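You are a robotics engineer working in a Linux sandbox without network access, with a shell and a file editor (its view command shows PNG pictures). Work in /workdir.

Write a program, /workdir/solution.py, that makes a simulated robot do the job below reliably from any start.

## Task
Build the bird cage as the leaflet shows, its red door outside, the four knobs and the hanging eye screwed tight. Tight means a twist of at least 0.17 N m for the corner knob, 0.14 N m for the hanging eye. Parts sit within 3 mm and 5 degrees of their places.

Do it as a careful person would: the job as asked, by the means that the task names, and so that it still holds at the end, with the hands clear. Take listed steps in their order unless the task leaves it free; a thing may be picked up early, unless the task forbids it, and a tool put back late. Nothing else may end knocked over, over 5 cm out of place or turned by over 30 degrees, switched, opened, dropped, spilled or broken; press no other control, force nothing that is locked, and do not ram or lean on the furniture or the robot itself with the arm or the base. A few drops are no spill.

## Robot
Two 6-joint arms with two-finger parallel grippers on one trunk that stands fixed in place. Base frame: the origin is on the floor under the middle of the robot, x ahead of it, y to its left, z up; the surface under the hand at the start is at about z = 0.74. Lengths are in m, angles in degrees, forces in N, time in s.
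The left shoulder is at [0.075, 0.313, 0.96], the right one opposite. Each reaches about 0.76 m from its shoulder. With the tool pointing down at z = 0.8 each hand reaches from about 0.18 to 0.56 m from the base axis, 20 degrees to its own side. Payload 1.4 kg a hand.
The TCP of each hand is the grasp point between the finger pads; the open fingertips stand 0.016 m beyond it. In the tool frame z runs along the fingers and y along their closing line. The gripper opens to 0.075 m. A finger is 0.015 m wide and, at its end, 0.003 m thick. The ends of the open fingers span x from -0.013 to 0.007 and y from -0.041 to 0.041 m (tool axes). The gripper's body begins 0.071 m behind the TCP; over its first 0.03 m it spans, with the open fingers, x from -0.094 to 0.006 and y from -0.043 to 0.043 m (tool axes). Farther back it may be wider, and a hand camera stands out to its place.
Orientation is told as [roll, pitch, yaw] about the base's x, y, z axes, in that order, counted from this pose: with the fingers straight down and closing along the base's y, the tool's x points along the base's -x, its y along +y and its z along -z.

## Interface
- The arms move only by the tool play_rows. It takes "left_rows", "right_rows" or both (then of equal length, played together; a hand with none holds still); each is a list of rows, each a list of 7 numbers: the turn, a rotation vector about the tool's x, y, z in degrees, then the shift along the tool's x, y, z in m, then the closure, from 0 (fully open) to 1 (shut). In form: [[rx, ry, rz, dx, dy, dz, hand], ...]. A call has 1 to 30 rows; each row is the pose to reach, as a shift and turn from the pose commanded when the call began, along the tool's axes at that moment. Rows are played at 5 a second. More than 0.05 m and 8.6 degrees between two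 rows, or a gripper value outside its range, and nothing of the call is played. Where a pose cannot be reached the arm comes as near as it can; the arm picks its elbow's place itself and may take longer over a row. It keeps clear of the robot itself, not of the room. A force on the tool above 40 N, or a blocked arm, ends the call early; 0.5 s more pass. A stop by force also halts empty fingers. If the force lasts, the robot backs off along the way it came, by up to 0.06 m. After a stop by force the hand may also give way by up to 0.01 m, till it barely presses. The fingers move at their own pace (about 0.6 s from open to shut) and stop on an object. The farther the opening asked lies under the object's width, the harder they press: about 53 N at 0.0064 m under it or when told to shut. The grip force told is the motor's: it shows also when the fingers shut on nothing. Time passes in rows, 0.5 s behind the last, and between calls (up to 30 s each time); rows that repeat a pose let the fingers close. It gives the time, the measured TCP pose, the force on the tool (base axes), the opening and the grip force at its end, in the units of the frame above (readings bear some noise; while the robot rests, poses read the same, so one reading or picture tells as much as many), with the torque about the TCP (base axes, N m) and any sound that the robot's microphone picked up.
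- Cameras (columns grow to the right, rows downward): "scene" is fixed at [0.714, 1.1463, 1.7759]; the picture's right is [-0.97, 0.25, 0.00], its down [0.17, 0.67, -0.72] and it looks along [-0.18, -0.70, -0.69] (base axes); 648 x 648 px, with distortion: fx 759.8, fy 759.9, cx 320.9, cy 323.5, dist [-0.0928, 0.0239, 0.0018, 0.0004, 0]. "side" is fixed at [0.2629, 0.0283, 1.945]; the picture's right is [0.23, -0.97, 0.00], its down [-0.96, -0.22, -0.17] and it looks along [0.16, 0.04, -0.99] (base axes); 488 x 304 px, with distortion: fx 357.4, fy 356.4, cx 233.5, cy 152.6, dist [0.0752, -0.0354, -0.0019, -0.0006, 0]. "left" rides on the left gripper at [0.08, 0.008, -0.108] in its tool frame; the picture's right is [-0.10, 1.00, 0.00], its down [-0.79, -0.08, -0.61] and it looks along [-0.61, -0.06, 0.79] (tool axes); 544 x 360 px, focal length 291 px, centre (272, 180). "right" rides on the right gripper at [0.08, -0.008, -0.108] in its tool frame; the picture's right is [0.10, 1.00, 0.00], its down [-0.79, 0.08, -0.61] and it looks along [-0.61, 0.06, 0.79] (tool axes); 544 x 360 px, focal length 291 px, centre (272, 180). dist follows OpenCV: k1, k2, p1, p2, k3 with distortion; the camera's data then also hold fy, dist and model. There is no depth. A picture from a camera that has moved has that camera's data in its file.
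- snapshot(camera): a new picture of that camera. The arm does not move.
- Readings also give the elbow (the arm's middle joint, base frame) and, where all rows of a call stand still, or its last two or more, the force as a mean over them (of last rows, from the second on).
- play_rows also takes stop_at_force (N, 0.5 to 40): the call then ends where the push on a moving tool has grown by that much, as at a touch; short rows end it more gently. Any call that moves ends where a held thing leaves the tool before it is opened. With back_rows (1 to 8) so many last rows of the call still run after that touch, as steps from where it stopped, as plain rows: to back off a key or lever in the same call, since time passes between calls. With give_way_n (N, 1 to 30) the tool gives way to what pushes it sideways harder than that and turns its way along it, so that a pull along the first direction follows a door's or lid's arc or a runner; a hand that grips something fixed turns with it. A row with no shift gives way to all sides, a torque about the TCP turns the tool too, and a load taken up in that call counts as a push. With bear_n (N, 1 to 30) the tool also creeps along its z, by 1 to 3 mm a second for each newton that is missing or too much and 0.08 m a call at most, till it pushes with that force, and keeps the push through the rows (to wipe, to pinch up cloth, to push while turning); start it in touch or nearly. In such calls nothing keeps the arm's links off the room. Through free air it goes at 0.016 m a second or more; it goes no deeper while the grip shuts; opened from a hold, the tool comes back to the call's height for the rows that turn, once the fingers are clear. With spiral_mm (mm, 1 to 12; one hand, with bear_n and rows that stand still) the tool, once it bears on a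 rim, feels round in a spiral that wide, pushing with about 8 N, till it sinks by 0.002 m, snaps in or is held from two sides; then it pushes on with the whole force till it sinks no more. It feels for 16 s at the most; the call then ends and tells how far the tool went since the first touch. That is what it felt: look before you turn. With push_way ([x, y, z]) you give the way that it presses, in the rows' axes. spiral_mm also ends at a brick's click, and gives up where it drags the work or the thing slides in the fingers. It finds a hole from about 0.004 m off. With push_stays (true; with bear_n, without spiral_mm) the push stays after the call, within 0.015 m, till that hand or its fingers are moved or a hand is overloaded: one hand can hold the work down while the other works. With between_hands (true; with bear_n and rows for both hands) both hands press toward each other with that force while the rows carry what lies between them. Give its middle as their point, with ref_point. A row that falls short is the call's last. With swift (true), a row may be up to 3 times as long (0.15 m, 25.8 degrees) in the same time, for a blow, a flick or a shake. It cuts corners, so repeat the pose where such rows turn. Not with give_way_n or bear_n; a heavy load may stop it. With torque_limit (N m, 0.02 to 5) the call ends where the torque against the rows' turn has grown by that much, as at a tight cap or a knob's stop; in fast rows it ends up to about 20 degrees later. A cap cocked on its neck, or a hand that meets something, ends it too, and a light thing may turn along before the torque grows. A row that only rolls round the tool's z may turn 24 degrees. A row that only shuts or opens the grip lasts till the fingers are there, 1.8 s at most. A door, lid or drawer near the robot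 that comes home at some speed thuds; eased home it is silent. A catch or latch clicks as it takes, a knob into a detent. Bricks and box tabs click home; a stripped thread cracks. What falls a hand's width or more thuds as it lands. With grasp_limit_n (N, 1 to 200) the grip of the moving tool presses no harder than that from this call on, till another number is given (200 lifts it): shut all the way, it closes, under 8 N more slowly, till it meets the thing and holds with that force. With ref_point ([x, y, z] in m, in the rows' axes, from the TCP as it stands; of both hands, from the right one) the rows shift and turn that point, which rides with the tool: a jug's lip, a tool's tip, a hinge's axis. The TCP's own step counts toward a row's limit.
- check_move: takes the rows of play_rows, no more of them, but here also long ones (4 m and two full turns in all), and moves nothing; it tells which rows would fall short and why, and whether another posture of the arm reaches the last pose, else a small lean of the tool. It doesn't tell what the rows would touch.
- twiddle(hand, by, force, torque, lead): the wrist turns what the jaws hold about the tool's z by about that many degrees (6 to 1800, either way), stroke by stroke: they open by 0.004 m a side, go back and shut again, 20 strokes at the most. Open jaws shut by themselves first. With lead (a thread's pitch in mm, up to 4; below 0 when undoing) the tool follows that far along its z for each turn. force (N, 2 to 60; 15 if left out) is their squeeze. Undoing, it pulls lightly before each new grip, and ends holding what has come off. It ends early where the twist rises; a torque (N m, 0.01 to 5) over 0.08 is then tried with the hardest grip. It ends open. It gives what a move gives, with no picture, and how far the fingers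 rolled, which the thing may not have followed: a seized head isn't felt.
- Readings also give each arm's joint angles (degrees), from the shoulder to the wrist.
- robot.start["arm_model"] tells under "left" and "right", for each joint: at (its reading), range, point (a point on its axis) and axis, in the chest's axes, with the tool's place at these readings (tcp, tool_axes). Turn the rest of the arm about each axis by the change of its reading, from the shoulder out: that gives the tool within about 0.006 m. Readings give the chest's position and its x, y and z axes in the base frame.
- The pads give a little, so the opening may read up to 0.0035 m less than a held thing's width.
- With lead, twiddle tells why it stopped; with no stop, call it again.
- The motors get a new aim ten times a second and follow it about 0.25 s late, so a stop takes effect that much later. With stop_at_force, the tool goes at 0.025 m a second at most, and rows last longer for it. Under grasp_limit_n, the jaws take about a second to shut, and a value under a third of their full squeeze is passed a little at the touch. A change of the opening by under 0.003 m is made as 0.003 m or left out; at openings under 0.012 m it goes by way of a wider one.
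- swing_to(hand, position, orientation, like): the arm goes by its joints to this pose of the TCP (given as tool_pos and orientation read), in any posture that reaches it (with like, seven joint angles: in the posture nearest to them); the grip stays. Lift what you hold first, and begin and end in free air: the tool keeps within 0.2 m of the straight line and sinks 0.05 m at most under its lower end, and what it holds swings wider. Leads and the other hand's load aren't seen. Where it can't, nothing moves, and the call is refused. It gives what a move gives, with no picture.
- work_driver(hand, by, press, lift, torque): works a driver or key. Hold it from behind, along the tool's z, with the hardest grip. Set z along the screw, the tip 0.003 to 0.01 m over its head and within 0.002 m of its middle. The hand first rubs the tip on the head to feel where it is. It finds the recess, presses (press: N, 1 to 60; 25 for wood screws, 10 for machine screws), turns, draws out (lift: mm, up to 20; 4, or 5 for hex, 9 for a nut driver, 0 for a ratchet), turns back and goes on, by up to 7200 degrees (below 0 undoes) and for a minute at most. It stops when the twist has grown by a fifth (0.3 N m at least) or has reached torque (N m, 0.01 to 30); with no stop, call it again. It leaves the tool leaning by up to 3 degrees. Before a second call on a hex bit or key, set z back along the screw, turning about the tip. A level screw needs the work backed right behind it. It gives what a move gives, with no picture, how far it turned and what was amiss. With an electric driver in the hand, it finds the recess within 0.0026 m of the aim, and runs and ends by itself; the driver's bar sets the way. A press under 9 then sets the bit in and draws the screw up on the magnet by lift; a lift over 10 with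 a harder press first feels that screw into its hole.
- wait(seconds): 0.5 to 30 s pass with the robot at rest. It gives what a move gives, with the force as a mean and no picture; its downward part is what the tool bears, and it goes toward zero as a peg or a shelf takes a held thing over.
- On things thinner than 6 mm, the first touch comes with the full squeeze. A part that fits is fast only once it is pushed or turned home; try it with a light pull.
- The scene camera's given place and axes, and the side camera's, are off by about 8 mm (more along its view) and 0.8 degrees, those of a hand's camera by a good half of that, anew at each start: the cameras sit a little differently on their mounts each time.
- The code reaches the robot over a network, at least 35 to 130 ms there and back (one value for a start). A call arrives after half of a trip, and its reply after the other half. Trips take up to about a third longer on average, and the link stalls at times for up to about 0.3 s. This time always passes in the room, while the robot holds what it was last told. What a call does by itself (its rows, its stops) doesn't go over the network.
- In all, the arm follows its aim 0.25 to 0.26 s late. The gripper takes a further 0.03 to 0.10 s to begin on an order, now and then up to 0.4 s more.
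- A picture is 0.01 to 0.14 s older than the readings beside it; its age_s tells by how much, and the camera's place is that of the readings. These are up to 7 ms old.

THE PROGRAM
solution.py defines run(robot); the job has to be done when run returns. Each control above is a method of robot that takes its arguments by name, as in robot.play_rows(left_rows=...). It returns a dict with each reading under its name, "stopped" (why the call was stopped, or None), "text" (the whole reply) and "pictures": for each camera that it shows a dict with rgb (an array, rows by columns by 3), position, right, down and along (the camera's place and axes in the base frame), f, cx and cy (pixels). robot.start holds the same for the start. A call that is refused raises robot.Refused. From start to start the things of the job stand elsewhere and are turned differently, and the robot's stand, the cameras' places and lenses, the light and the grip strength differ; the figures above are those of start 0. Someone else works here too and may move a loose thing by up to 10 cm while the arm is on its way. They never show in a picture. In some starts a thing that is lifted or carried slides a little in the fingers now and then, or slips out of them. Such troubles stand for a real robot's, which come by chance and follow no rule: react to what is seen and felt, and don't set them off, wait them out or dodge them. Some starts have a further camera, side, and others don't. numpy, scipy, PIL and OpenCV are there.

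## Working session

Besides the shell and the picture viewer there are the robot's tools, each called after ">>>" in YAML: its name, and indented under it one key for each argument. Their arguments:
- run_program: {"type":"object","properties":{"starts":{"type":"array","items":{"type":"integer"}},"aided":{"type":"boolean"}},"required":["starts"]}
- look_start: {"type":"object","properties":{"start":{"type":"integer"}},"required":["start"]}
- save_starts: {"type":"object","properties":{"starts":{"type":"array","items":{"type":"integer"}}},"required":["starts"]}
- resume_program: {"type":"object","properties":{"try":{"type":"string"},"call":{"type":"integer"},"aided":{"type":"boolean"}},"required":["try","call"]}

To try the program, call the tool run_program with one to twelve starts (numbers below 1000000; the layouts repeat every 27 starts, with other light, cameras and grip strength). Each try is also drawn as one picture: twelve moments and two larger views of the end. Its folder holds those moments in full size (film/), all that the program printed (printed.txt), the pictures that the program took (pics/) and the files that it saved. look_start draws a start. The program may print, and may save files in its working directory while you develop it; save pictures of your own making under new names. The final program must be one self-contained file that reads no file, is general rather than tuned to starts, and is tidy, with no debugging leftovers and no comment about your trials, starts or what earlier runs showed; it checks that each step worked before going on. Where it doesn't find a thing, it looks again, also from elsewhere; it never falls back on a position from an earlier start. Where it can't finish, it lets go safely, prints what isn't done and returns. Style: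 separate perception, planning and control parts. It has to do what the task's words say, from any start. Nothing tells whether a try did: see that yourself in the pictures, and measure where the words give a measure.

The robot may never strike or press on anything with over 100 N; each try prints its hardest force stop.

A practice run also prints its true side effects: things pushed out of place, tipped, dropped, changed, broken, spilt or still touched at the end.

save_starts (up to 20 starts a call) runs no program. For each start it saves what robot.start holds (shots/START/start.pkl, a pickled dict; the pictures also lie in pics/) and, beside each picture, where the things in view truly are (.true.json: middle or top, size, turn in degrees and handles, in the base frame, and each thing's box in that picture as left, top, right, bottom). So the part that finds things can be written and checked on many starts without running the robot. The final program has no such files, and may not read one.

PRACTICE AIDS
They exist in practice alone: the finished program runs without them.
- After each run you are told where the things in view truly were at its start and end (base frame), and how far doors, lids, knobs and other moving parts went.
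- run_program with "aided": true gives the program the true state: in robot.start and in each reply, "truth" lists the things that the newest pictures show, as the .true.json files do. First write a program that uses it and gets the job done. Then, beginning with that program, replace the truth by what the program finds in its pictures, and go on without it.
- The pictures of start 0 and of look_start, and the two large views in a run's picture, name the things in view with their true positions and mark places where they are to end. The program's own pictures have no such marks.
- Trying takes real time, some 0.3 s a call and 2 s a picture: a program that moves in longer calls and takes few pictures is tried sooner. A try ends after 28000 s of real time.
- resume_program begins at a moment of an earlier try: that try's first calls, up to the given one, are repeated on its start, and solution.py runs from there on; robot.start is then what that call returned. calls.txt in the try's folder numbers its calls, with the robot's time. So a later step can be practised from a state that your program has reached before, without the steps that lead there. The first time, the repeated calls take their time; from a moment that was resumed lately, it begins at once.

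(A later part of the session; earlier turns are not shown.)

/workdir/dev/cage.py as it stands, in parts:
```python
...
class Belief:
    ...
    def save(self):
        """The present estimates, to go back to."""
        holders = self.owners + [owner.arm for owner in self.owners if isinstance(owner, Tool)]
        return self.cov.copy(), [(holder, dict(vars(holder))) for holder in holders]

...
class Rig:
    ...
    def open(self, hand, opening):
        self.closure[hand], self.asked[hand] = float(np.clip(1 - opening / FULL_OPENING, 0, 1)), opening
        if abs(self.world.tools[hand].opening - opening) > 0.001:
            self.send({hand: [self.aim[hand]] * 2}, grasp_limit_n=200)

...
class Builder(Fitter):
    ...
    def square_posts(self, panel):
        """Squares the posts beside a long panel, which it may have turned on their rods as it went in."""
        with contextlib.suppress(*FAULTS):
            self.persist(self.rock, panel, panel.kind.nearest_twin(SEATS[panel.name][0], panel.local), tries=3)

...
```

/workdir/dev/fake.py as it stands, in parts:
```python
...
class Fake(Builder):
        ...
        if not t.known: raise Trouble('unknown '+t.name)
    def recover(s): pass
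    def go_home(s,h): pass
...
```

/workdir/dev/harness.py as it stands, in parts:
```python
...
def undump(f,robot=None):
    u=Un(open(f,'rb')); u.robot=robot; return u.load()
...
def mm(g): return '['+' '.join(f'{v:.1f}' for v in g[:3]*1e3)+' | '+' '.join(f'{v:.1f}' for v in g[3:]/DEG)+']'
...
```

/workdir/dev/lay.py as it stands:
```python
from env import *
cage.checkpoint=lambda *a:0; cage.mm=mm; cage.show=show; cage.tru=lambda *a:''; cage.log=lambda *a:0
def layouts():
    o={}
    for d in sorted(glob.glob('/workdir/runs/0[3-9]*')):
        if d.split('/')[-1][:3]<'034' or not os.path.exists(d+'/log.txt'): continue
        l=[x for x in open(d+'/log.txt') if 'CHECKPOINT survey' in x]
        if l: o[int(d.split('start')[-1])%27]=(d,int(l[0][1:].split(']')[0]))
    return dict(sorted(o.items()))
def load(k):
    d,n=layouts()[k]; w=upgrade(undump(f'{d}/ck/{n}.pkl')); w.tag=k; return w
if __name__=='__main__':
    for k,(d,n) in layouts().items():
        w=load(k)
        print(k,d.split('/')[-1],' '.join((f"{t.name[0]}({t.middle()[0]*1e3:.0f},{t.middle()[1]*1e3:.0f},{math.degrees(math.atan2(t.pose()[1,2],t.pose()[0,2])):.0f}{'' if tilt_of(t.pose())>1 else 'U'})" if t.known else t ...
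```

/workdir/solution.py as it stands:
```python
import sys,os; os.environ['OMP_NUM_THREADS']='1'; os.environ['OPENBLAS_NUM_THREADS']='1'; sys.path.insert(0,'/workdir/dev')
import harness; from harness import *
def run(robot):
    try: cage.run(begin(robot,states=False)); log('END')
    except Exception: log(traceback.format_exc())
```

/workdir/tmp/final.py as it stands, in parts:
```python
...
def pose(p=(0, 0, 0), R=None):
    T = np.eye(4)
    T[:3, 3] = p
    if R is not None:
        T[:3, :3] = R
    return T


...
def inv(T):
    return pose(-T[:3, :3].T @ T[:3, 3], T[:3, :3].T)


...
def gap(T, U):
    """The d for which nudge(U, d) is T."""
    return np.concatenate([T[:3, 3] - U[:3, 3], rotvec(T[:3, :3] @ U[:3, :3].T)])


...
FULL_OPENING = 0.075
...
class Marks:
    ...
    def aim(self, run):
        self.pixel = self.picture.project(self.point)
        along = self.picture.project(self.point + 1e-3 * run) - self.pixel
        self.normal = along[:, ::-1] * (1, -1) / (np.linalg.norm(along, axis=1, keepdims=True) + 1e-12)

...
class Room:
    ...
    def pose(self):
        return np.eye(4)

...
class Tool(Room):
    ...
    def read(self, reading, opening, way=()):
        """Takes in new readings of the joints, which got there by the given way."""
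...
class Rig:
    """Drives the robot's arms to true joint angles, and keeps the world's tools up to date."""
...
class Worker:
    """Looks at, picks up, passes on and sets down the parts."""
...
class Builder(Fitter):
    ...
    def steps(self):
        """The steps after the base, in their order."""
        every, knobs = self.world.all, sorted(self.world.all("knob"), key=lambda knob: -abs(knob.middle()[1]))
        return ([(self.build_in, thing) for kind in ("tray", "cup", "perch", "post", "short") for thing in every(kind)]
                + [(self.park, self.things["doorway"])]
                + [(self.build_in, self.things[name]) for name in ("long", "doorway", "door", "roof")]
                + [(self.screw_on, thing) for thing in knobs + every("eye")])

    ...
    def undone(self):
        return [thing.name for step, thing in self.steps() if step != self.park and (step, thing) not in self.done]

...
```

```bash
cd /workdir/dev; sed -i 's/^    def recover(s): pass/    def recover(s): pass\n    def rock(s,panel,seat): s.planner.rail_hold(panel)/' fake.py; cat > t_rock.py <<'EOF'
from env import *
cage.log=lambda *a:print(*a); cage.mm=mm; cage.show=lambda *a:''; cage.checkpoint=lambda *a:0
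w=undump('/workdir/runs/053_start291/ck/683.pkl')
def send(self,aims,ways=None,**o):
    for h,q in aims.items():
        t=self.world.tools[h]; op=max(FULL_OPENING*(1-self.closure[h]),.004)
        t.read(ways[h][-1] if ways else t.reading,op,(ways or {}).get(h,())); self.aim[h]=q[-1]
        print('  send',h,len(q),round(op*1e3),o,mm(gap(inv(w.things['base'].pose())@t.pose(),np.eye(4))))
Rig.send=send; Worker.look=lambda s,c,only=None:print('  look',c); Rig.anchor=lambda s,h:None
for n in('long','doorway'): w.square_posts(w.things[n])
print(w.undone(), [(s.__name__,t.name) for s,t in w.steps()][9:])
EOF
python t_rock.py; python final.py
```

```text
rail right [  0.   0. 144.] 45
  send left 30 32 {} [-297.1 -174.2 324.8 | -86.7 130.8 38.7]
  send left 12 32 {} [-326.4 -213.4 370.0 | -103.4 98.7 43.0]
  send right 19 30 {} [39.0 70.0 205.8 | -166.3 -0.0 68.9]
  look right
  send right 6 30 {} [20.5 70.0 187.5 | 166.3 -0.0 -68.9]
  look right
  send right 6 30 {} [3.5 70.0 170.5 | 166.3 -0.0 -68.9]
  send right 3 4 {'grasp_limit_n': 200} [3.5 70.0 170.5 | 166.3 -0.0 -68.9]
  send right 8 4 {} [-0.4 70.0 173.6 | 168.0 -0.0 -64.5]
  send right 14 4 {} [7.5 70.0 173.2 | 164.4 -0.0 -73.2]
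  send right 2 30 {'grasp_limit_n': 200} [7.5 70.0 173.2 | 164.4 -0.0 -73.2]
  send right 6 30 {} [44.6 70.0 206.7 | 164.4 -0.0 -73.2]
  look right
rail right [  0.   0. 144.] 30
  send right 10 30 {} [27.5 -69.5 214.6 | 173.9 -0.0 -46.6]
  look right
  send right 6 30 {} [14.5 -69.5 192.1 | 173.9 -0.0 -46.6]
  look right
  send right 6 30 {} [2.5 -69.5 171.3 | 173.9 -0.0 -46.6]
  send right 3 4 {'grasp_limit_n': 200} [2.5 -69.5 171.3 | 173.9 -0.0 -46.6]
  send right 8 4 {} [-1.4 -69.5 174.4 | 175.0 -0.0 -42.0]
  send right 14 4 {} [6.5 -69.5 174.1 | 172.6 -0.0 -51.1]
  send right 2 30 {'grasp_limit_n': 200} [6.5 -69.5 174.1 | 172.6 -0.0 -51.1]
  send right 6 30 {} [33.7 -69.5 216.0 | 172.6 -0.0 -51.1]
  look right
['doorway', 'door', 'roof', 'knob 4', 'knob 2', 'knob 3', 'knob 1', 'eye'] [('build_in', 'short 1'), ('build_in', 'short 2'), ('park', 'doorway'), ('build_in', 'long'), ('build_in', 'doorway'), ('square_posts', 'long'), ('square_posts', 'doorway'), ('build_in', 'door'), ('build_in', 'roof'), ('screw_on', 'knob 4'), ('screw_on', 'knob 2'), ('screw_on', 'knob 3'), ('screw_on', 'knob 1'), ('screw_on', 'eye')]
UNDEFINED k in top
UNDEFINED j in top
UNDEFINED z in top
UNDEFINED across in top
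UNDEFINED cost in top
UNDEFINED width in top
UNDEFINED x in top
UNDEFINED yaw in top
UNUSED VAR row in agreement
3282 lines; longest 144
```

```bash
cd /workdir; grep -nE "\blog\(|checkpoint|# dev|\bmm\(|\btru\(|\bshow\(|open\(|truth|pickle|__import__" solution.py | cut -c1-140; sed -n 1,30p solution.py; cp solution.py tmp/solution_054.py
```

```text
435:    logs = np.log(rgb + 12.0)
1487:        self.gain = np.array([np.float16(np.log((likeness(tones, material) + 0.4) / (expected + 0.4))) for material in range(len(TONES)
2272:        return np.maximum(-np.log(odds).astype(float) / 3 + 1, 0)
2513:    def open(self, hand, opening):
2715:        self.rig.open(hand, max(tool.opening, self.rig.asked[hand]))
2772:        self.rig.open(hand, opening)
2794:            self.rig.open(hand, grasp.opening)
2822:        self.rig.open(hand, opening)
3188:                self.rig.open(hand, grasp.opening)
"""Builds the bird cage with two arms.

Parts of the program: geometry (frames, the kit's shapes, the arms), perception (edge fitting of
those shapes in pictures), planning (reach and clearance), control (moves and visual servoing)
and the job's steps.  Lengths are in m; angles are in radians unless a name says otherwise.
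"""
import collections
import contextlib
import functools
import itertools
import math

import cv2
import numpy as np
from scipy.sparse import csgraph
from scipy.spatial.distance import cdist
from scipy.spatial.transform import Rotation

# ---------------------------------------------------------------------------- geometry: frames

MM = 0.001
DEG = math.pi / 180
TABLE_Z = 0.74
EX, EY, EZ = np.eye(3)
HANDS = ("left", "right")


def unit(v):
    return np.asarray(v, float) / (np.linalg.norm(v) + 1e-12)
```

>>> run_program:
  starts: [294,295,296,297,298,299,300,301,302,303,304,305]
  aided: false

```text
start 294: the program ran to its end; ended at 3718 s after 1373 calls; force stops 0; side effects: none; picture: runs/054_start294/film.png
truly, at the start (base frame, m): cage base middle [0.565, 0.146, 0.838], turned -24.0 degrees; cage floor insert middle [0.395, -0.135, 0.753], turned -90.0 degrees; short cage panel middle [0.45, 0.38, 0.823], turned -90.0 degrees; short cage panel middle [0.51, 0.38, 0.823], turned -90.0 degrees; doorway cage panel middle [0.565, 0.38, 0.823], turned -90.0 degrees; long cage panel middle [0.63, 0.38, 0.823], turned -90.0 degrees; cage door middle [0.743, 0.381, 0.745], turned -159.0 degrees; corner post middle [0.38, 0.465, 0.828], turned -90.0 degrees; corner post middle [0.38, 0.408, 0.828], turned -90.0 degrees; corner post middle [0.38, 0.351, 0.828], turned -90.0 degrees; corner post middle [0.38, 0.294, 0.828], turned -90.0 degrees; perch middle [0.43, 0.528, 0.787], turned -90.0 degrees; seed cup middle [0.402, -0.274, 0.755], turned 130.0 degrees; perch middle [0.51, 0.528, 0.787], turned -90.0 degrees; seed cup middle [0.525, -0.419, 0.755], turned 98.0 degrees; cage roof middle [0.594, -0.162, 0.771], turned 174.0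 degrees
truly, at the end (base frame, m): cage base middle [0.401, 0.009, 0.838], turned -110.0 degrees; cage floor insert middle [0.4, 0.01, 0.768], turned -110.0 degrees; short cage panel middle [0.435, 0.103, 0.838], turned 160.0 degrees; short cage panel middle [0.367, -0.085, 0.838], turned 160.0 degrees; doorway cage panel middle [0.33, 0.034, 0.838], turned -110.0 degrees; long cage panel middle [0.467, -0.014, 0.838], turned -110.0 degrees; cage door middle [0.319, 0.038, 0.808], turned -110.0 degrees; corner post middle [0.369, 0.128, 0.835], turned -110.0 degrees; corner post middle [0.301, -0.061, 0.835], turned -110.0 degrees; corner post middle [0.501, 0.08, 0.835], turned 160.0 degrees; corner post middle [0.433, -0.109, 0.835], turned 161.0 degrees; perch middle [0.412, -0.024, 0.798], turned 161.0 degrees; seed cup middle [0.45, 0.055, 0.774], turned 163.0 degrees; perch middle [0.389, 0.043, 0.798], turned 160.0 degrees; seed cup middle [0.351, -0.037, 0.774], turned -149.0 degrees; cage roof middle [0.4, 0.01, 0.946], turned -110.0 degrees
The cage is built; its knobs and its eye are tight.

start 295: the program ran to its end; ended at 3415 s after 1328 calls; force stops 0; side effects: none; picture: runs/054_start295/film.png
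truly, at the start (base frame, m): cage base middle [0.513, 0.109, 0.838], turned -93.0 degrees; cage floor insert middle [0.393, -0.143, 0.753], turned -91.0 degrees; short cage panel middle [0.45, 0.38, 0.823], turned -90.0 degrees; short cage panel middle [0.51, 0.38, 0.823], turned -90.0 degrees; doorway cage panel middle [0.565, 0.38, 0.823], turned -90.0 degrees; long cage panel middle [0.63, 0.38, 0.823], turned -90.0 degrees; cage door middle [0.742, 0.382, 0.745], turned -179.0 degrees; corner post middle [0.38, 0.465, 0.828], turned -90.0 degrees; corner post middle [0.38, 0.408, 0.828], turned -90.0 degrees; corner post middle [0.38, 0.351, 0.828], turned -90.0 degrees; corner post middle [0.38, 0.294, 0.828], turned -90.0 degrees; perch middle [0.43, 0.528, 0.787], turned -90.0 degrees; seed cup middle [0.416, -0.387, 0.755], turned -148.0 degrees; perch middle [0.51, 0.528, 0.787], turned -90.0 degrees; seed cup middle [0.588, -0.295, 0.755], turned 14.0 degrees; cage roof middle [0.609, -0.134, 0.771], turned -171.0 degrees
truly, at the end (base frame, m): cage base middle [0.398, -0.001, 0.838], turned -111.0 degrees; cage floor insert middle [0.399, 0.0, 0.768], turned -111.0 degrees; short cage panel middle [0.435, 0.092, 0.838], turned 159.0 degrees; short cage panel middle [0.362, -0.094, 0.838], turned 158.0 degrees; doorway cage panel middle [0.329, 0.027, 0.838], turned -111.0 degrees; long cage panel middle [0.465, -0.027, 0.838], turned -111.0 degrees; cage door middle [0.318, 0.032, 0.808], turned -111.0 degrees; corner post middle [0.369, 0.118, 0.835], turned -111.0 degrees; corner post middle [0.297, -0.069, 0.835], turned -112.0 degrees; corner post middle [0.5, 0.067, 0.835], turned 160.0 degrees; corner post middle [0.427, -0.12, 0.835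], turned 158.0 degrees; perch middle [0.409, -0.035, 0.798], turned 159.0 degrees; seed cup middle [0.348, -0.044, 0.774], turned -39.0 degrees; perch middle [0.388, 0.034, 0.798], turned 158.0 degrees; seed cup middle [0.449, 0.045, 0.774], turned 33.0 degrees; cage roof middle [0.398, 0.0, 0.946], turned -111.0 degrees
The cage is built; its knobs and its eye are tight.

start 296: the program ran to its end; ended at 3414 s after 1285 calls; force stops 0; side effects: none; picture: runs/054_start296/film.png
truly, at the start (base frame, m): cage base middle [0.627, 0.119, 0.838], turned 104.0 degrees; cage floor insert middle [0.437, -0.167, 0.753], turned -86.0 degrees; short cage panel middle [0.45, 0.38, 0.823], turned -90.0 degrees; short cage panel middle [0.51, 0.38, 0.823], turned -90.0 degrees; doorway cage panel middle [0.565, 0.38, 0.823], turned -90.0 degrees; long cage panel middle [0.63, 0.38, 0.823], turned -90.0 degrees; cage door middle [0.598, 0.644, 0.745], turned 21.0 degrees; corner post middle [0.38, 0.465, 0.828], turned -90.0 degrees; corner post middle [0.38, 0.408, 0.828], turned -90.0 degrees; corner post middle [0.38, 0.351, 0.828], turned -90.0 degrees; corner post middle [0.38, 0.294, 0.828], turned -90.0 degrees; perch middle [0.43, 0.528, 0.787], turned -90.0 degrees; seed cup middle [0.589, -0.401, 0.755], turned -37.0 degrees; perch middle [0.51, 0.528, 0.787], turned -90.0 degrees; seed cup middle [0.342, -0.04, 0.755], turned 167.0 degrees; cage roof middle [0.623, -0.169, 0.771], turned 81.0 degrees
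truly, at the end (base frame, m): cage base middle [0.4, -0.009, 0.838], turned 68.0 degrees; cage floor insert middle [0.4, -0.01, 0.768], turned -112.0 degrees; short cage panel middle [0.436, 0.083, 0.838], turned 158.0 degrees; short cage panel middle [0.362, -0.103, 0.838], turned 158.0 degrees; doorway cage panel middle [0.33, 0.017, 0.838], turned -112.0 degrees; long cage panel middle [0.465, -0.035, 0.838], turned -111.0 degrees; cage door middle [0.32, 0.021, 0.808], turned -112.0 degrees; corner post middle [0.372, 0.11, 0.835], turned -111.0 degrees; corner post middle [0.298, -0.077, 0.835], turned -111.0 degrees; corner post middle [0.502, 0.058, 0.835], turned 159.0 degrees; corner post middle [0.428, -0.129, 0.835], turned 159.0 degrees; perch middle [0.41, -0.045, 0.798], turned 159.0 degrees; seed cup middle [0.45, 0.034, 0.774], turned -9.0 degrees; perch middle [0.389, 0.024, 0.798], turned 159.0 degrees; seed cup middle [0.349, -0.055, 0.774], turned -157.0 degrees; cage roof middle [0.4, -0.01, 0.946], turned 68.0 degrees
The cage is built; its knobs and its eye are tight.

start 297: the program ran to its end; ended at 3446 s after 1276 calls; force stops 1, the hardest at 40 N; side effects: none; picture: runs/054_start297/film.png
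truly, at the start (base frame, m): cage base middle [0.56, 0.186, 0.838], turned 28.0 degrees; cage floor insert middle [0.395, -0.085, 0.753], turned -90.0 degrees; short cage panel middle [0.45, 0.43, 0.823], turned -90.0 degrees; short cage panel middle [0.51, 0.43, 0.823], turned -90.0 degrees; doorway cage panel middle [0.565, 0.43, 0.823], turned -90.0 degrees; long cage panel middle [0.63, 0.43, 0.823], turned -90.0 degrees; cage door middle [0.57, 0.566, 0.753], turned 143.0 degrees; corner post middle [0.38, 0.515, 0.828], turned -90.0 degrees; corner post middle [0.38, 0.458, 0.828], turned -90.0 degrees; corner post middle [0.38, 0.401, 0.828], turned -90.0 degrees; corner post middle [0.38, 0.344, 0.828], turned -90.0 degrees; perch middle [0.43, 0.578, 0.787], turned -90.0 degrees; seed cup middle [0.476, -0.306, 0.755], turned 52.0 degrees; perch middle [0.51, 0.578, 0.787], turned -90.0 degrees; seed cup middle [0.376, -0.309, 0.755], turned 93.0 degrees; cage roof middle [0.565, -0.113, 0.771], turned -87.0 degrees
truly, at the end (base frame, m): cage base middle [0.394, 0.007, 0.838], turned 71.0 degrees; cage floor insert middle [0.394, 0.006, 0.768], turned 70.0 degrees; short cage panel middle [0.427, 0.101, 0.838], turned 161.0 degrees; short cage panel middle [0.36, -0.089, 0.838], turned 161.0 degrees; doorway cage panel middle [0.324, 0.032, 0.838], turned -109.0 degrees; long cage panel middle [0.461, -0.016, 0.838], turned -109.0 degrees; cage door middle [0.313, 0.035, 0.808], turned -109.0 degrees; corner post middle [0.361, 0.124, 0.835], turned -109.0 degrees; corner post middle [0.295, -0.065, 0.835], turned 161.0 degrees; corner post middle [0.493, 0.078, 0.835], turned 161.0 degrees; corner post middle [0.427, -0.111, 0.835], turned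 161.0 degrees; perch middle [0.405, -0.028, 0.798], turned 161.0 degrees; seed cup middle [0.444, 0.053, 0.774], turned 76.0 degrees; perch middle [0.382, 0.04, 0.798], turned 161.0 degrees; seed cup middle [0.344, -0.04, 0.774], turned -96.0 degrees; cage roof middle [0.394, 0.006, 0.946], turned -109.0 degrees
The cage is built; its knobs and its eye are tight.

start 298: the program ran to its end; ended at 41 s after 12 calls; force stops 1, the hardest at 40 N; side effects: none; picture: runs/054_start298/film.png
truly, at the start (base frame, m): cage base middle [0.571, 0.163, 0.838], turned 8.0 degrees; cage floor insert middle [0.392, -0.126, 0.753], turned -89.0 degrees; short cage panel middle [0.45, 0.38, 0.823], turned -90.0 degrees; short cage panel middle [0.51, 0.38, 0.823], turned -90.0 degrees; doorway cage panel middle [0.565, 0.38, 0.823], turned -90.0 degrees; long cage panel middle [0.63, 0.38, 0.823], turned -90.0 degrees; cage door middle [0.338, 0.601, 0.745], turned -67.0 degrees; corner post middle [0.38, 0.465, 0.828], turned -90.0 degrees; corner post middle [0.38, 0.408, 0.828], turned -90.0 degrees; corner post middle [0.38, 0.351, 0.828], turned -90.0 degrees; corner post middle [0.38, 0.294, 0.828], turned -90.0 degrees; perch middle [0.43, 0.528, 0.787], turned -90.0 degrees; seed cup middle [0.424, -0.267, 0.755], turned 47.0 degrees; perch middle [0.51, 0.528, 0.787], turned -90.0 degrees; seed cup middle [0.572, -0.37, 0.755], turned -11.0 degrees; cage roof middle [0.579, -0.153, 0.771], turned -84.0 degrees
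truly, at the end (base frame, m): cage base middle [0.593, 0.121, 0.838], turned 19.0 degrees; cage floor insert middle [0.392, -0.126, 0.753], turned -89.0 degrees; short cage panel middle [0.45, 0.38, 0.823], turned -90.0 degrees; short cage panel middle [0.51, 0.38, 0.823], turned -90.0 degrees; doorway cage panel middle [0.565, 0.38, 0.823], turned -90.0 degrees; long cage panel middle [0.63, 0.38, 0.823], turned -90.0 degrees; cage door middle [0.338, 0.601, 0.745], turned -67.0 degrees; corner post middle [0.38, 0.465, 0.828], turned -90.0 degrees; corner post middle [0.38, 0.408, 0.828], turned -90.0 degrees; corner post middle [0.38, 0.351, 0.828], turned -90.0 degrees; corner post middle [0.38, 0.294, 0.828], turned -90.0 degrees; perch middle [0.43, 0.528, 0.787], turned -90.0 degrees; seed cup middle [0.424, -0.267, 0.755], turned 47.0 degrees; perch middle [0.51, 0.528, 0.787], turned -90.0 degrees; seed cup middle [0.572, -0.37, 0.755], turned -11.0 degrees; cage roof middle [0.579, -0.153, 0.771], turned -84.0 degrees
Stopped because the left arm was stopped: stopped in row 9 (left hand): the force on the tool passed its limit at 40 N (the readings are from after the stop); the commanded pose is now the measured one. Not in place or not tight: tray, cup 1, cup 2, perch 1, perch 2, post 1, post 2, post 3, post 4, short 1, short 2, long, doorway, door, roof, knob 1, knob 2, knob 3, knob 4, eye.

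start 299: the program ran to its end; ended at 3575 s after 1319 calls; force stops 0; side effects: none; picture: runs/054_start299/film.png
truly, at the start (base frame, m): cage base middle [0.596, -0.046, 0.838], turned -179.0 degrees; cage floor insert middle [0.388, -0.271, 0.753], turned 90.0 degrees; short cage panel middle [0.45, 0.28, 0.823], turned -90.0 degrees; short cage panel middle [0.51, 0.28, 0.823], turned -90.0 degrees; doorway cage panel middle [0.565, 0.28, 0.823], turned -90.0 degrees; long cage panel middle [0.63, 0.28, 0.823], turned -90.0 degrees; cage door middle [0.401, 0.512, 0.745], turned 113.0 degrees; corner post middle [0.38, 0.365, 0.828], turned -90.0 degrees; corner post middle [0.38, 0.308, 0.828], turned -90.0 degrees; corner post middle [0.38, 0.251, 0.828], turned -90.0 degrees; corner post middle [0.38, 0.194, 0.828], turned -90.0 degrees; perch middle [0.43, 0.428, 0.787], turned -90.0 degrees; seed cup middle [0.45, -0.472, 0.755], turned -49.0 degrees; perch middle [0.51, 0.428, 0.787], turned -90.0 degrees; seed cup middle [0.52, -0.51, 0.755], turned 6.0 degrees; cage roof middle [0.599, -0.291, 0.771], turned -81.0 degrees
truly, at the end (base frame, m): cage base middle [0.396, 0.001, 0.838], turned -110.0 degrees; cage floor insert middle [0.395, 0.002, 0.768], turned 70.0 degrees; short cage panel middle [0.431, 0.095, 0.838], turned -20.0 degrees; short cage panel middle [0.361, -0.093, 0.838], turned -20.0 degrees; doorway cage panel middle [0.326, 0.026, 0.838], turned -110.0 degrees; long cage panel middle [0.463, -0.024, 0.838], turned -110.0 degrees; cage door middle [0.315, 0.03, 0.808], turned -110.0 degrees; corner post middle [0.366, 0.12, 0.835], turned -110.0 degrees; corner post middle [0.296, -0.069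, 0.835], turned -110.0 degrees; corner post middle [0.497, 0.071, 0.835], turned -110.0 degrees; corner post middle [0.427, -0.117, 0.835], turned -110.0 degrees; perch middle [0.406, -0.033, 0.798], turned 159.0 degrees; seed cup middle [0.446, 0.047, 0.774], turned 17.0 degrees; perch middle [0.384, 0.035, 0.798], turned -21.0 degrees; seed cup middle [0.345, -0.043, 0.774], turned 165.0 degrees; cage roof middle [0.397, 0.001, 0.946], turned -111.0 degrees
The cage is built; its knobs and its eye are tight.

start 300: the program ran to its end; ended at 3450 s after 1261 calls; force stops 0; side effects: none; picture: runs/054_start300/film.png
truly, at the start (base frame, m): cage base middle [0.552, 0.08, 0.838], turned 70.0 degrees; cage floor insert middle [0.393, -0.258, 0.753], turned 90.0 degrees; short cage panel middle [0.45, 0.33, 0.823], turned -90.0 degrees; short cage panel middle [0.51, 0.33, 0.823], turned -90.0 degrees; doorway cage panel middle [0.565, 0.33, 0.823], turned -90.0 degrees; long cage panel middle [0.63, 0.33, 0.823], turned -90.0 degrees; cage door middle [0.444, 0.598, 0.745], turned -46.0 degrees; corner post middle [0.38, 0.415, 0.828], turned -90.0 degrees; corner post middle [0.38, 0.358, 0.828], turned -90.0 degrees; corner post middle [0.38, 0.301, 0.828], turned -90.0 degrees; corner post middle [0.38, 0.244, 0.828], turned -90.0 degrees; perch middle [0.43, 0.478, 0.787], turned -90.0 degrees; seed cup middle [0.444, -0.38, 0.755], turned -92.0 degrees; perch middle [0.51, 0.478, 0.787], turned -90.0 degrees; seed cup middle [0.508, -0.464, 0.755], turned -155.0 degrees; cage roof middle [0.568, -0.203, 0.771], turned -96.0 degrees
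truly, at the end (base frame, m): cage base middle [0.406, 0.003, 0.838], turned 75.0 degrees; cage floor insert middle [0.405, 0.003, 0.768], turned 75.0 degrees; short cage panel middle [0.432, 0.1, 0.838], turned 165.0 degrees; short cage panel middle [0.38, -0.093, 0.838], turned -15.0 degrees; doorway cage panel middle [0.333, 0.023, 0.838], turned -105.0 degrees; long cage panel middle [0.474, -0.014, 0.838], turned -105.0 degrees; cage door middle [0.323, 0.026, 0.808], turned -105.0 degrees; corner post middle [0.365, 0.119, 0.835], turned -105.0 degrees; corner post middle [0.312, -0.075, 0.835], turned -105.0 degrees; corner post middle [0.499, 0.082, 0.835], turned 165.0 degrees; corner post middle [0.447, -0.111, 0.835], turned -105.0 degrees; perch middle [0.419, -0.03, 0.798], turned 165.0 degrees; seed cup middle [0.359, -0.047, 0.774], turned 26.0 degrees; perch middle [0.392, 0.035, 0.798], turned 165.0 degrees; seed cup middle [0.451, 0.053, 0.774], turned -121.0 degrees; cage roof middle [0.405, 0.004, 0.946], turned -105.0 degrees
The cage is built; its knobs and its eye are tight.

start 301: the program ran to its end; ended at 3491 s after 1357 calls; force stops 0; side effects: none; picture: runs/054_start301/film.png
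truly, at the start (base frame, m): cage base middle [0.569, 0.089, 0.838], turned -178.0 degrees; cage floor insert middle [0.31, -0.167, 0.753], turned -90.0 degrees; short cage panel middle [0.4, 0.33, 0.823], turned -90.0 degrees; short cage panel middle [0.46, 0.33, 0.823], turned -90.0 degrees; doorway cage panel middle [0.515, 0.33, 0.823], turned -90.0 degrees; long cage panel middle [0.58, 0.33, 0.823], turned -90.0 degrees; cage door middle [0.704, 0.353, 0.745], turned 49.0 degrees; corner post middle [0.33, 0.415, 0.828], turned -90.0 degrees; corner post middle [0.33, 0.358, 0.828], turned -90.0 degrees; corner post middle [0.33, 0.301, 0.828], turned -90.0 degrees; corner post middle [0.33, 0.244, 0.828], turned -90.0 degrees; perch middle [0.38, 0.478, 0.787], turned -90.0 degrees; seed cup middle [0.308, -0.313, 0.755], turned 147.0 degrees; perch middle [0.46, 0.478, 0.787], turned -90.0 degrees; seed cup middle [0.542, -0.408, 0.755], turned 128.0 degrees; cage roof middle [0.555, -0.183, 0.771], turned 179.0 degrees
truly, at the end (base frame, m): cage base middle [0.403, -0.008, 0.838], turned -108.0 degrees; cage floor insert middle [0.403, -0.007, 0.768], turned 72.0 degrees; short cage panel middle [0.434, 0.088, 0.838], turned 162.0 degrees; short cage panel middle [0.372, -0.104, 0.838], turned 162.0 degrees; doorway cage panel middle [0.332, 0.015, 0.838], turned -108.0 degrees; long cage panel middle [0.471, -0.029, 0.838], turned -108.0 degrees; cage door middle [0.321, 0.019, 0.808], turned -108.0 degrees; corner post middle [0.368, 0.109, 0.835], turned 162.0 degrees; corner post middle [0.306, -0.082, 0.835], turned -108.0 degrees; corner post middle [0.501, 0.066, 0.835], turned 162.0 degrees; corner post middle [0.439, -0.125, 0.835],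 turned -107.0 degrees; perch middle [0.415, -0.041, 0.798], turned 162.0 degrees; seed cup middle [0.355, -0.055, 0.774], turned -48.0 degrees; perch middle [0.39, 0.026, 0.798], turned 162.0 degrees; seed cup middle [0.451, 0.041, 0.774], turned 151.0 degrees; cage roof middle [0.403, -0.007, 0.946], turned -108.0 degrees
The cage is built; its knobs and its eye are tight.

start 302: the program ran to its end; ended at 3306 s after 1242 calls; force stops 0; side effects: none; picture: runs/054_start302/film.png
truly, at the start (base frame, m): cage base middle [0.491, 0.005, 0.838], turned 160.0 degrees; cage floor insert middle [0.329, -0.25, 0.753], turned -85.0 degrees; short cage panel middle [0.4, 0.28, 0.823], turned -90.0 degrees; short cage panel middle [0.46, 0.28, 0.823], turned -90.0 degrees; doorway cage panel middle [0.515, 0.28, 0.823], turned -90.0 degrees; long cage panel middle [0.58, 0.28, 0.823], turned -90.0 degrees; cage door middle [0.468, 0.509, 0.745], turned -137.0 degrees; corner post middle [0.33, 0.365, 0.828], turned -90.0 degrees; corner post middle [0.33, 0.308, 0.828], turned -90.0 degrees; corner post middle [0.33, 0.251, 0.828], turned -90.0 degrees; corner post middle [0.33, 0.194, 0.828], turned -90.0 degrees; perch middle [0.38, 0.428, 0.787], turned -90.0 degrees; seed cup middle [0.439, -0.23, 0.755], turned 13.0 degrees; perch middle [0.46, 0.428, 0.787], turned -90.0 degrees; seed cup middle [0.472, -0.399, 0.755], turned 9.0 degrees; cage roof middle [0.601, -0.254, 0.771], turned -95.0 degrees
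truly, at the end (base frame, m): cage base middle [0.389, 0.006, 0.838], turned 65.0 degrees; cage floor insert middle [0.388, 0.005, 0.768], turned -115.0 degrees; short cage panel middle [0.431, 0.097, 0.838], turned -25.0 degrees; short cage panel middle [0.347, -0.086, 0.838], turned -25.0 degrees; doorway cage panel middle [0.321, 0.037, 0.838], turned -115.0 degrees; long cage panel middle [0.454, -0.023, 0.838], turned -115.0 degrees; cage door middle [0.311, 0.041, 0.808], turned -115.0 degrees; corner post middle [0.368, 0.126, 0.835], turned -115.0 degrees; corner post middle [0.284, -0.056, 0.835], turned -115.0 degrees; corner post middle [0.495, 0.067, 0.835], turned -115.0 degrees; corner post middle [0.411, -0.115, 0.835], turned -114.0 degrees; perch middle [0.396, -0.029, 0.798], turned 155.0 degrees; seed cup middle [0.335, -0.036, 0.774], turned 126.0 degrees; perch middle [0.38, 0.04, 0.798], turned -25.0 degrees; seed cup middle [0.441, 0.047, 0.774], turned 28.0 degrees; cage roof middle [0.389, 0.006, 0.946], turned -115.0 degrees
The cage is built; its knobs and its eye are tight.

start 303: the program ran to its end; ended at 3372 s after 1285 calls; force stops 0; side effects: none; picture: runs/054_start303/film.png
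truly, at the start (base frame, m): cage base middle [0.609, -0.054, 0.838], turned 84.0 degrees; cage floor insert middle [0.409, -0.299, 0.753], turned -103.0 degrees; short cage panel middle [0.45, 0.23, 0.823], turned -90.0 degrees; short cage panel middle [0.51, 0.23, 0.823], turned -90.0 degrees; doorway cage panel middle [0.565, 0.23, 0.823], turned -90.0 degrees; long cage panel middle [0.63, 0.23, 0.823], turned -90.0 degrees; cage door middle [0.469, 0.458, 0.745], turned -175.0 degrees; corner post middle [0.38, 0.315, 0.828], turned -90.0 degrees; corner post middle [0.38, 0.258, 0.828], turned -90.0 degrees; corner post middle [0.38, 0.201, 0.828], turned -90.0 degrees; corner post middle [0.38, 0.144, 0.828], turned -90.0 degrees; perch middle [0.43, 0.378, 0.787], turned -90.0 degrees; seed cup middle [0.325, -0.459, 0.755], turned -92.0 degrees; perch middle [0.51, 0.378, 0.787], turned -90.0 degrees; seed cup middle [0.456, -0.581, 0.755], turned 12.0 degrees; cage roof middle [0.617, -0.36, 0.771], turned -105.0 degrees
truly, at the end (base frame, m): cage base middle [0.406, -0.033, 0.838], turned 70.0 degrees; cage floor insert middle [0.406, -0.034, 0.768], turned -110.0 degrees; short cage panel middle [0.44, 0.061, 0.838], turned -20.0 degrees; short cage panel middle [0.372, -0.128, 0.838], turned -20.0 degrees; doorway cage panel middle [0.337, -0.006, 0.838], turned -110.0 degrees; long cage panel middle [0.473, -0.057, 0.838], turned -110.0 degrees; cage door middle [0.326, -0.002, 0.808], turned -110.0 degrees; corner post middle [0.375, 0.085, 0.835], turned -110.0 degrees; corner post middle [0.507, 0.037, 0.835], turned -110.0 degrees; corner post middle [0.438, -0.151, 0.835], turned -20.0 degrees; perch middle [0.417, -0.068, 0.798],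 turned 160.0 degrees; seed cup middle [0.456, 0.012, 0.774], turned 18.0 degrees; perch middle [0.395, 0.0, 0.798], turned -20.0 degrees; seed cup middle [0.356, -0.079, 0.774], turned -140.0 degrees; cage roof middle [0.407, -0.032, 0.946], turned -110.0 degrees; corner knob middle [0.506, 0.037, 0.938], turned -106.0 degrees
The cage is built; its knobs and its eye are tight.

start 304: the program ran to its end; ended at 3469 s after 1300 calls; force stops 0; side effects: none; picture: runs/054_start304/film.png
truly, at the start (base frame, m): cage base middle [0.47, 0.065, 0.838], turned -90.0 degrees; cage floor insert middle [0.381, -0.195, 0.753], turned 110.0 degrees; short cage panel middle [0.4, 0.33, 0.823], turned -90.0 degrees; short cage panel middle [0.46, 0.33, 0.823], turned -90.0 degrees; doorway cage panel middle [0.515, 0.33, 0.823], turned -90.0 degrees; long cage panel middle [0.58, 0.33, 0.823], turned -90.0 degrees; cage door middle [0.68, 0.376, 0.745], turned 36.0 degrees; corner post middle [0.33, 0.415, 0.828], turned -90.0 degrees; corner post middle [0.33, 0.358, 0.828], turned -90.0 degrees; corner post middle [0.33, 0.301, 0.828], turned -90.0 degrees; corner post middle [0.33, 0.244, 0.828], turned -90.0 degrees; perch middle [0.38, 0.478, 0.787], turned -90.0 degrees; seed cup middle [0.355, -0.438, 0.755], turned -119.0 degrees; perch middle [0.46, 0.478, 0.787], turned -90.0 degrees; seed cup middle [0.459, -0.464, 0.755], turned -176.0 degrees; cage roof middle [0.593, -0.214, 0.771], turned 100.0 degrees
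truly, at the end (base frame, m): cage base middle [0.401, 0.015, 0.838], turned -123.0 degrees; cage floor insert middle [0.401, 0.015, 0.768], turned -123.0 degrees; short cage panel middle [0.456, 0.099, 0.838], turned 147.0 degrees; short cage panel middle [0.347, -0.069, 0.838], turned 147.0 degrees; doorway cage panel middle [0.339, 0.056, 0.838], turned -123.0 degrees; long cage panel middle [0.461, -0.024, 0.838], turned -123.0 degrees; cage door middle [0.329, 0.062, 0.808], turned -123.0 degrees; corner post middle [0.398, 0.137, 0.835], turned -123.0 degrees; corner post middle [0.288, -0.03, 0.835], turned -123.0 degrees; corner post middle [0.515, 0.06, 0.835], turned 147.0 degrees; corner post middle [0.405, -0.107, 0.835], turned -123.0 degrees; perch middle [0.404, -0.02, 0.798], turned 147.0 degrees; seed cup middle [0.342, -0.018, 0.774], turned 28.0 degrees; perch middle [0.397, 0.051, 0.798], turned 146.0 degrees; seed cup middle [0.459, 0.049, 0.774], turned -122.0 degrees; cage roof middle [0.401, 0.016, 0.946], turned 57.0 degrees
The cage is built; its knobs and its eye are tight.

start 305: the program ran to its end; ended at 3505 s after 1319 calls; force stops 0; side effects: none; picture: runs/054_start305/film.png
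truly, at the start (base frame, m): cage base middle [0.501, 0.132, 0.838], turned -147.0 degrees; cage floor insert middle [0.33, -0.139, 0.753], turned -86.0 degrees; short cage panel middle [0.4, 0.38, 0.823], turned -90.0 degrees; short cage panel middle [0.46, 0.38, 0.823], turned -90.0 degrees; doorway cage panel middle [0.515, 0.38, 0.823], turned -90.0 degrees; long cage panel middle [0.58, 0.38, 0.823], turned -90.0 degrees; cage door middle [0.31, 0.6, 0.745], turned 180.0 degrees; corner post middle [0.33, 0.465, 0.828], turned -90.0 degrees; corner post middle [0.33, 0.408, 0.828], turned -90.0 degrees; corner post middle [0.33, 0.351, 0.828], turned -90.0 degrees; corner post middle [0.33, 0.294, 0.828], turned -90.0 degrees; perch middle [0.38, 0.528, 0.787], turned -90.0 degrees; seed cup middle [0.484, -0.362, 0.755], turned -1.0 degrees; perch middle [0.46, 0.528, 0.787], turned -90.0 degrees; seed cup middle [0.297, -0.313, 0.755], turned 91.0 degrees; cage roof middle [0.539, -0.169, 0.771], turned 177.0 degrees
truly, at the end (base frame, m): cage base middle [0.401, 0.001, 0.838], turned -109.0 degrees; cage floor insert middle [0.401, 0.001, 0.768], turned 71.0 degrees; short cage panel middle [0.433, 0.096, 0.838], turned 161.0 degrees; short cage panel middle [0.369, -0.094, 0.838], turned 161.0 degrees; doorway cage panel middle [0.33, 0.026, 0.838], turned -109.0 degrees; long cage panel middle [0.468, -0.022, 0.838], turned -109.0 degrees; cage door middle [0.32, 0.029, 0.808], turned -109.0 degrees; corner post middle [0.303, -0.071, 0.835], turned 161.0 degrees; corner post middle [0.501, 0.074, 0.835], turned 161.0 degrees; corner post middle [0.436, -0.116, 0.835], turned -109.0 degrees; perch middle [0.412, -0.033, 0.798], turned 161.0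 degrees; seed cup middle [0.449, 0.048, 0.774], turned 114.0 degrees; perch middle [0.389, 0.035, 0.798], turned 161.0 degrees; seed cup middle [0.352, -0.046, 0.774], turned 153.0 degrees; cage roof middle [0.402, 0.0, 0.946], turned -109.0 degrees; corner knob middle [0.5, 0.073, 0.938], turned 102.0 degrees
The cage is built; its knobs and its eye are tight.
```

```bash
cd /workdir/runs/054_start298; cat calls.txt; ls . pics film; cat ../054_start297/calls.txt | grep -iE "stop|force" | head
```

```text
1 0.8 s swing_to
2 1.7 s swing_to
3 5.1 s play_rows
4 8.9 s play_rows
5 9.0 s snapshot
6 9.1 s snapshot
7 26.7 s play_rows
8 28.9 s play_rows
9 35.5 s play_rows
10 38.5 s play_rows
11 39.3 s swing_to
12 40.8 s play_rows
.:
calls.txt
film
film.png
pics
printed.txt
solution.py

film:
00_0s.png
01_5s.png
02_5s.png
03_9s.png
04_9s.png
05_27s.png
06_27s.png
07_36s.png
08_36s.png
09_41s.png
10_41s.png
11_41s.png

pics:
000_left.json
000_left.png
000_right.json
000_right.png
000_scene.json
000_scene.png
000_side.json
000_side.png
006_scene.json
006_scene.png
007_side.json
007_side.png
```

View /workdir/runs/054_start298/film.png

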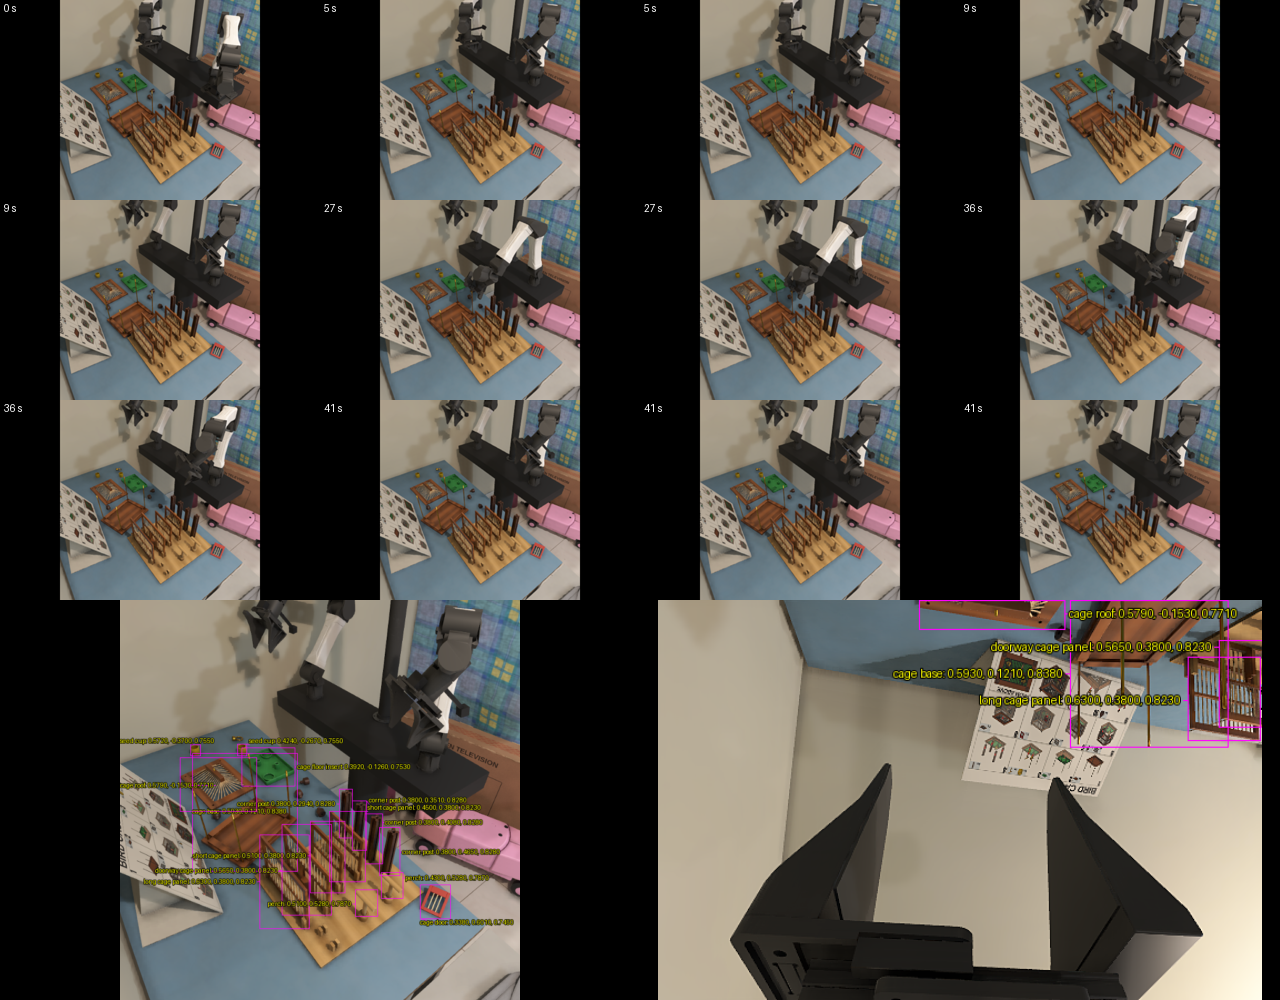

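```bash
cd /workdir/runs/054_start298; python -c "
from PIL import Image
ims=[Image.open(f).convert('RGB') for f in ['film/04_9s.png','film/05_27s.png','film/07_36s.png']]
print([i.size for i in ims])
W=sum(i.size[0] for i in ims); o=Image.new('RGB',(W,ims[0].size[1])); x=0
for i in ims: o.paste(i,(x,0)); x+=i.size[0]
o.save('/workdir/tmp/a.png')"; cat printed.txt | head -3; cd /workdir; sed -n 135,170p src/h_plan.py; sed -n 541,560p src/h_plan.py; sed -n 67,100p src/h_plan.py; grep -n "^MARGIN\|^STANDOFF\|FAR" src/h_plan.py | head -4; cat dev/xsurvey.py
```

```text
[(640, 400), (640, 400), (640, 400)]
Stopped because the left arm was stopped: stopped in row 9 (left hand): the force on the tool passed its limit at 40 N (the readings are from after the stop); the commanded pose is now the measured one. Not in place or not tight: tray, cup 1, cup 2, perch 1, perch 2, post 1, post 2, post 3, post 4, short 1, short 2, long, doorway, door, roof, knob 1, knob 2, knob 3, knob 4, eye.
    def path(self, hand, goal):
        """Joint angles between which the arm can go straight to get to the goal, or None."""
        tool, space, load = self.world.tools[hand], self.space(arm=other(hand)), self.load(hand)
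        ends = np.array([tool.joints(), goal])
        tight = space.clearance(tool.arm, ends, tool.opening, load)
        margin = wanted = MARGIN + (0.012 if len(load) > BULKY else 0)

        def free_share(a, b):
            q = np.linspace(a, b, int(travel(a, b) / 0.012) + 2)
            need = np.minimum(wanted, (tight - 0.002 + 0.2 * travel(q[:, None], ends)).min(1))
            for first in range(0, len(q), 8):
                touching = space.clearance(tool.arm, q[first:first + 8], tool.opening, load, wanted + MM) < need[first:first + 8]
                if touching.any():
                    return 0.8 * max(first + touching.argmax() - 1, 0) / len(q)
            return 1.0

        if free_share(*ends) == 1:
            return ends
        for count, wanted in ((250, margin), (200, 0.7 * margin), (400, 0.5 * margin)):
            way = joined(ends, self.waypoints(hand, ends, count), free_share)
            if way is not None:
                return straightened(way, free_share)
        return None

    def waypoints(self, hand, ends, count):
        """Joint angles to try a path through: above and round its ends, and scattered between them."""
        arm = self.world.tools[hand].arm
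        steps = [(0, 0, z) for z in (0.06, 0.13, 0.2, 0.3, 0.03)] + [(-0.05, 0, 0.02), (0, 0.06, 0.02), (0, -0.06, 0.02)]
        near = [shifted(T, step) for step in steps for T in arm.forward(ends)]
        near += [backed(T, distance) for T in arm.forward(ends) for distance in (0.04, 0.09)]
        between = ends[0] + (ends[1] - ends[0]) * self.rng.choice((0, 0.2, 0.4, 0.6, 0.8, 1), (count, 1))
        between += self.rng.uniform(0.1, 1, (count, 1)) * (self.rng.normal(size=(count, 6)) * (15, 12, 14, 16, 14, 18)
                                                           + (0, -20, 0, -14, 0, 0)) * DEG
        nodes = np.vstack([arm.inverse(np.array(near)), between])
        return nodes[np.isfinite(self.effort(hand, nodes))]

    def views(self, hand, target, distances, space, count=1500, wanted=80):
        """Joint angles, the nearest first, at which a hand's camera has a free sight of a point."""
        tool, mount = self.world.tools[hand], self.world.cameras[hand].local
        heading, dip, roll, distance = self.rng.uniform((-2.6, 0.15, -1.0, distances[0]), (2.6, 1.5, 1.0, distances[1]), (count, 4)).T
        R = turns(2, heading - math.pi / 2) @ turns(0, -math.pi / 2 - dip) @ turns(2, roll)
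        cameras = np.tile(np.eye(4), (count, 1, 1))
        cameras[:, :3, :3], cameras[:, :3, 3] = R @ rot_x(-15 * DEG), target - R[:, :, 2] * distance[:, None]
        q = tool.arm.inverse(cameras @ inv(mount))
        cost = self.effort(hand, q) * 0.3 + np.nan_to_num(travel(q, tool.joints()))
        order, free = np.argsort(cost)[:np.isfinite(cost).sum()], []
        for first in range(0, len(order), 100):
            part = order[first:first + 100]
            free += list(part[space.clearance(tool.arm, q[part], tool.opening, self.load(hand)) > 0.02])
            if len(free) > wanted:
                break
        return q[free], cameras[free]


def soft_least(first, second):
    """For each pair of a row from one table and a row from another, about the least sum of their costs in one column."""
class Space:
    """The solids, and the balls of an arm, that something has to keep clear of."""

    def __init__(self, placed, centres=np.zeros((0, 3)), radii=np.zeros(0)):
        self.placed, self.centres, self.radii, self.tried = placed, centres, radii, {}
        corners = np.array([apply(T, (s.lo + s.hi + CORNERS * (s.hi - s.lo)) / 2) for s, T in placed]).reshape(-1, 8, 3)
        self.lo, self.hi, self.into = corners.min(1), corners.max(1), [inv(T) for _, T in placed]

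    def gaps(self, centres, radii, far=FAR):
        """For each row of balls the least gap, as far as it is under the given distance."""
        points, radii = centres.reshape(-1, 3), np.tile(radii, len(centres))
        least, reach = np.full(len(points), far), radii[:, None] + far
        lo, hi = points - reach, points + reach
        for i in np.flatnonzero(((self.lo < hi.max(0)) & (self.hi > lo.min(0))).all(1)):
            near = np.flatnonzero(((lo < self.hi[i]) & (hi > self.lo[i])).all(1))
            if len(near):
                least[near] = np.minimum(least[near], self.placed[i][0].distance(apply(self.into[i], points[near])) - radii[near])
        if len(self.centres):
            near = np.flatnonzero(((lo < self.centres.max(0) + 0.05) & (hi > self.centres.min(0) - 0.05)).all(1))
            least[near] = np.minimum(least[near], (cdist(points[near], self.centres) - self.radii).min(1) - radii[near])
        return least.reshape(len(centres), -1).min(1)

    def clearance(self, arm, q, opening, load=NO_LOAD, far=FAR, own=True):
        """For rows of joint angles, how far an arm and its load are from the rest and from each other."""
        centres, radii = arm.body(q, opening, load)
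        links, hand = np.flatnonzero(arm.link < 3), np.r_[len(arm.link) - 9, len(radii) - len(load):len(radii):5]
        apart = np.linalg.norm(centres[:, links, None] - centres[:, None, hand], axis=3) - radii[links, None] - radii[hand]
        return np.minimum(self.gaps(centres, radii, far), apart.min((1, 2)) if own else far)


# A place for a part, how far above and beside it the part is free, and the pose that it topples into from there.
Site = collections.namedtuple("Site", "pose lift kind aside rest", defaults=(0.0, None))


6:MARGIN, STANDOFF, FAR = 0.014, 0.05, 0.05
75:    def gaps(self, centres, radii, far=FAR):
89:    def clearance(self, arm, q, opening, load=NO_LOAD, far=FAR, own=True):
def run(robot):
    try:
        b=begin(robot); w=Builder(b); w.survey(b.start); checkpoint(w,'survey'); log('END')
    except Exception: log(traceback.format_exc())
```

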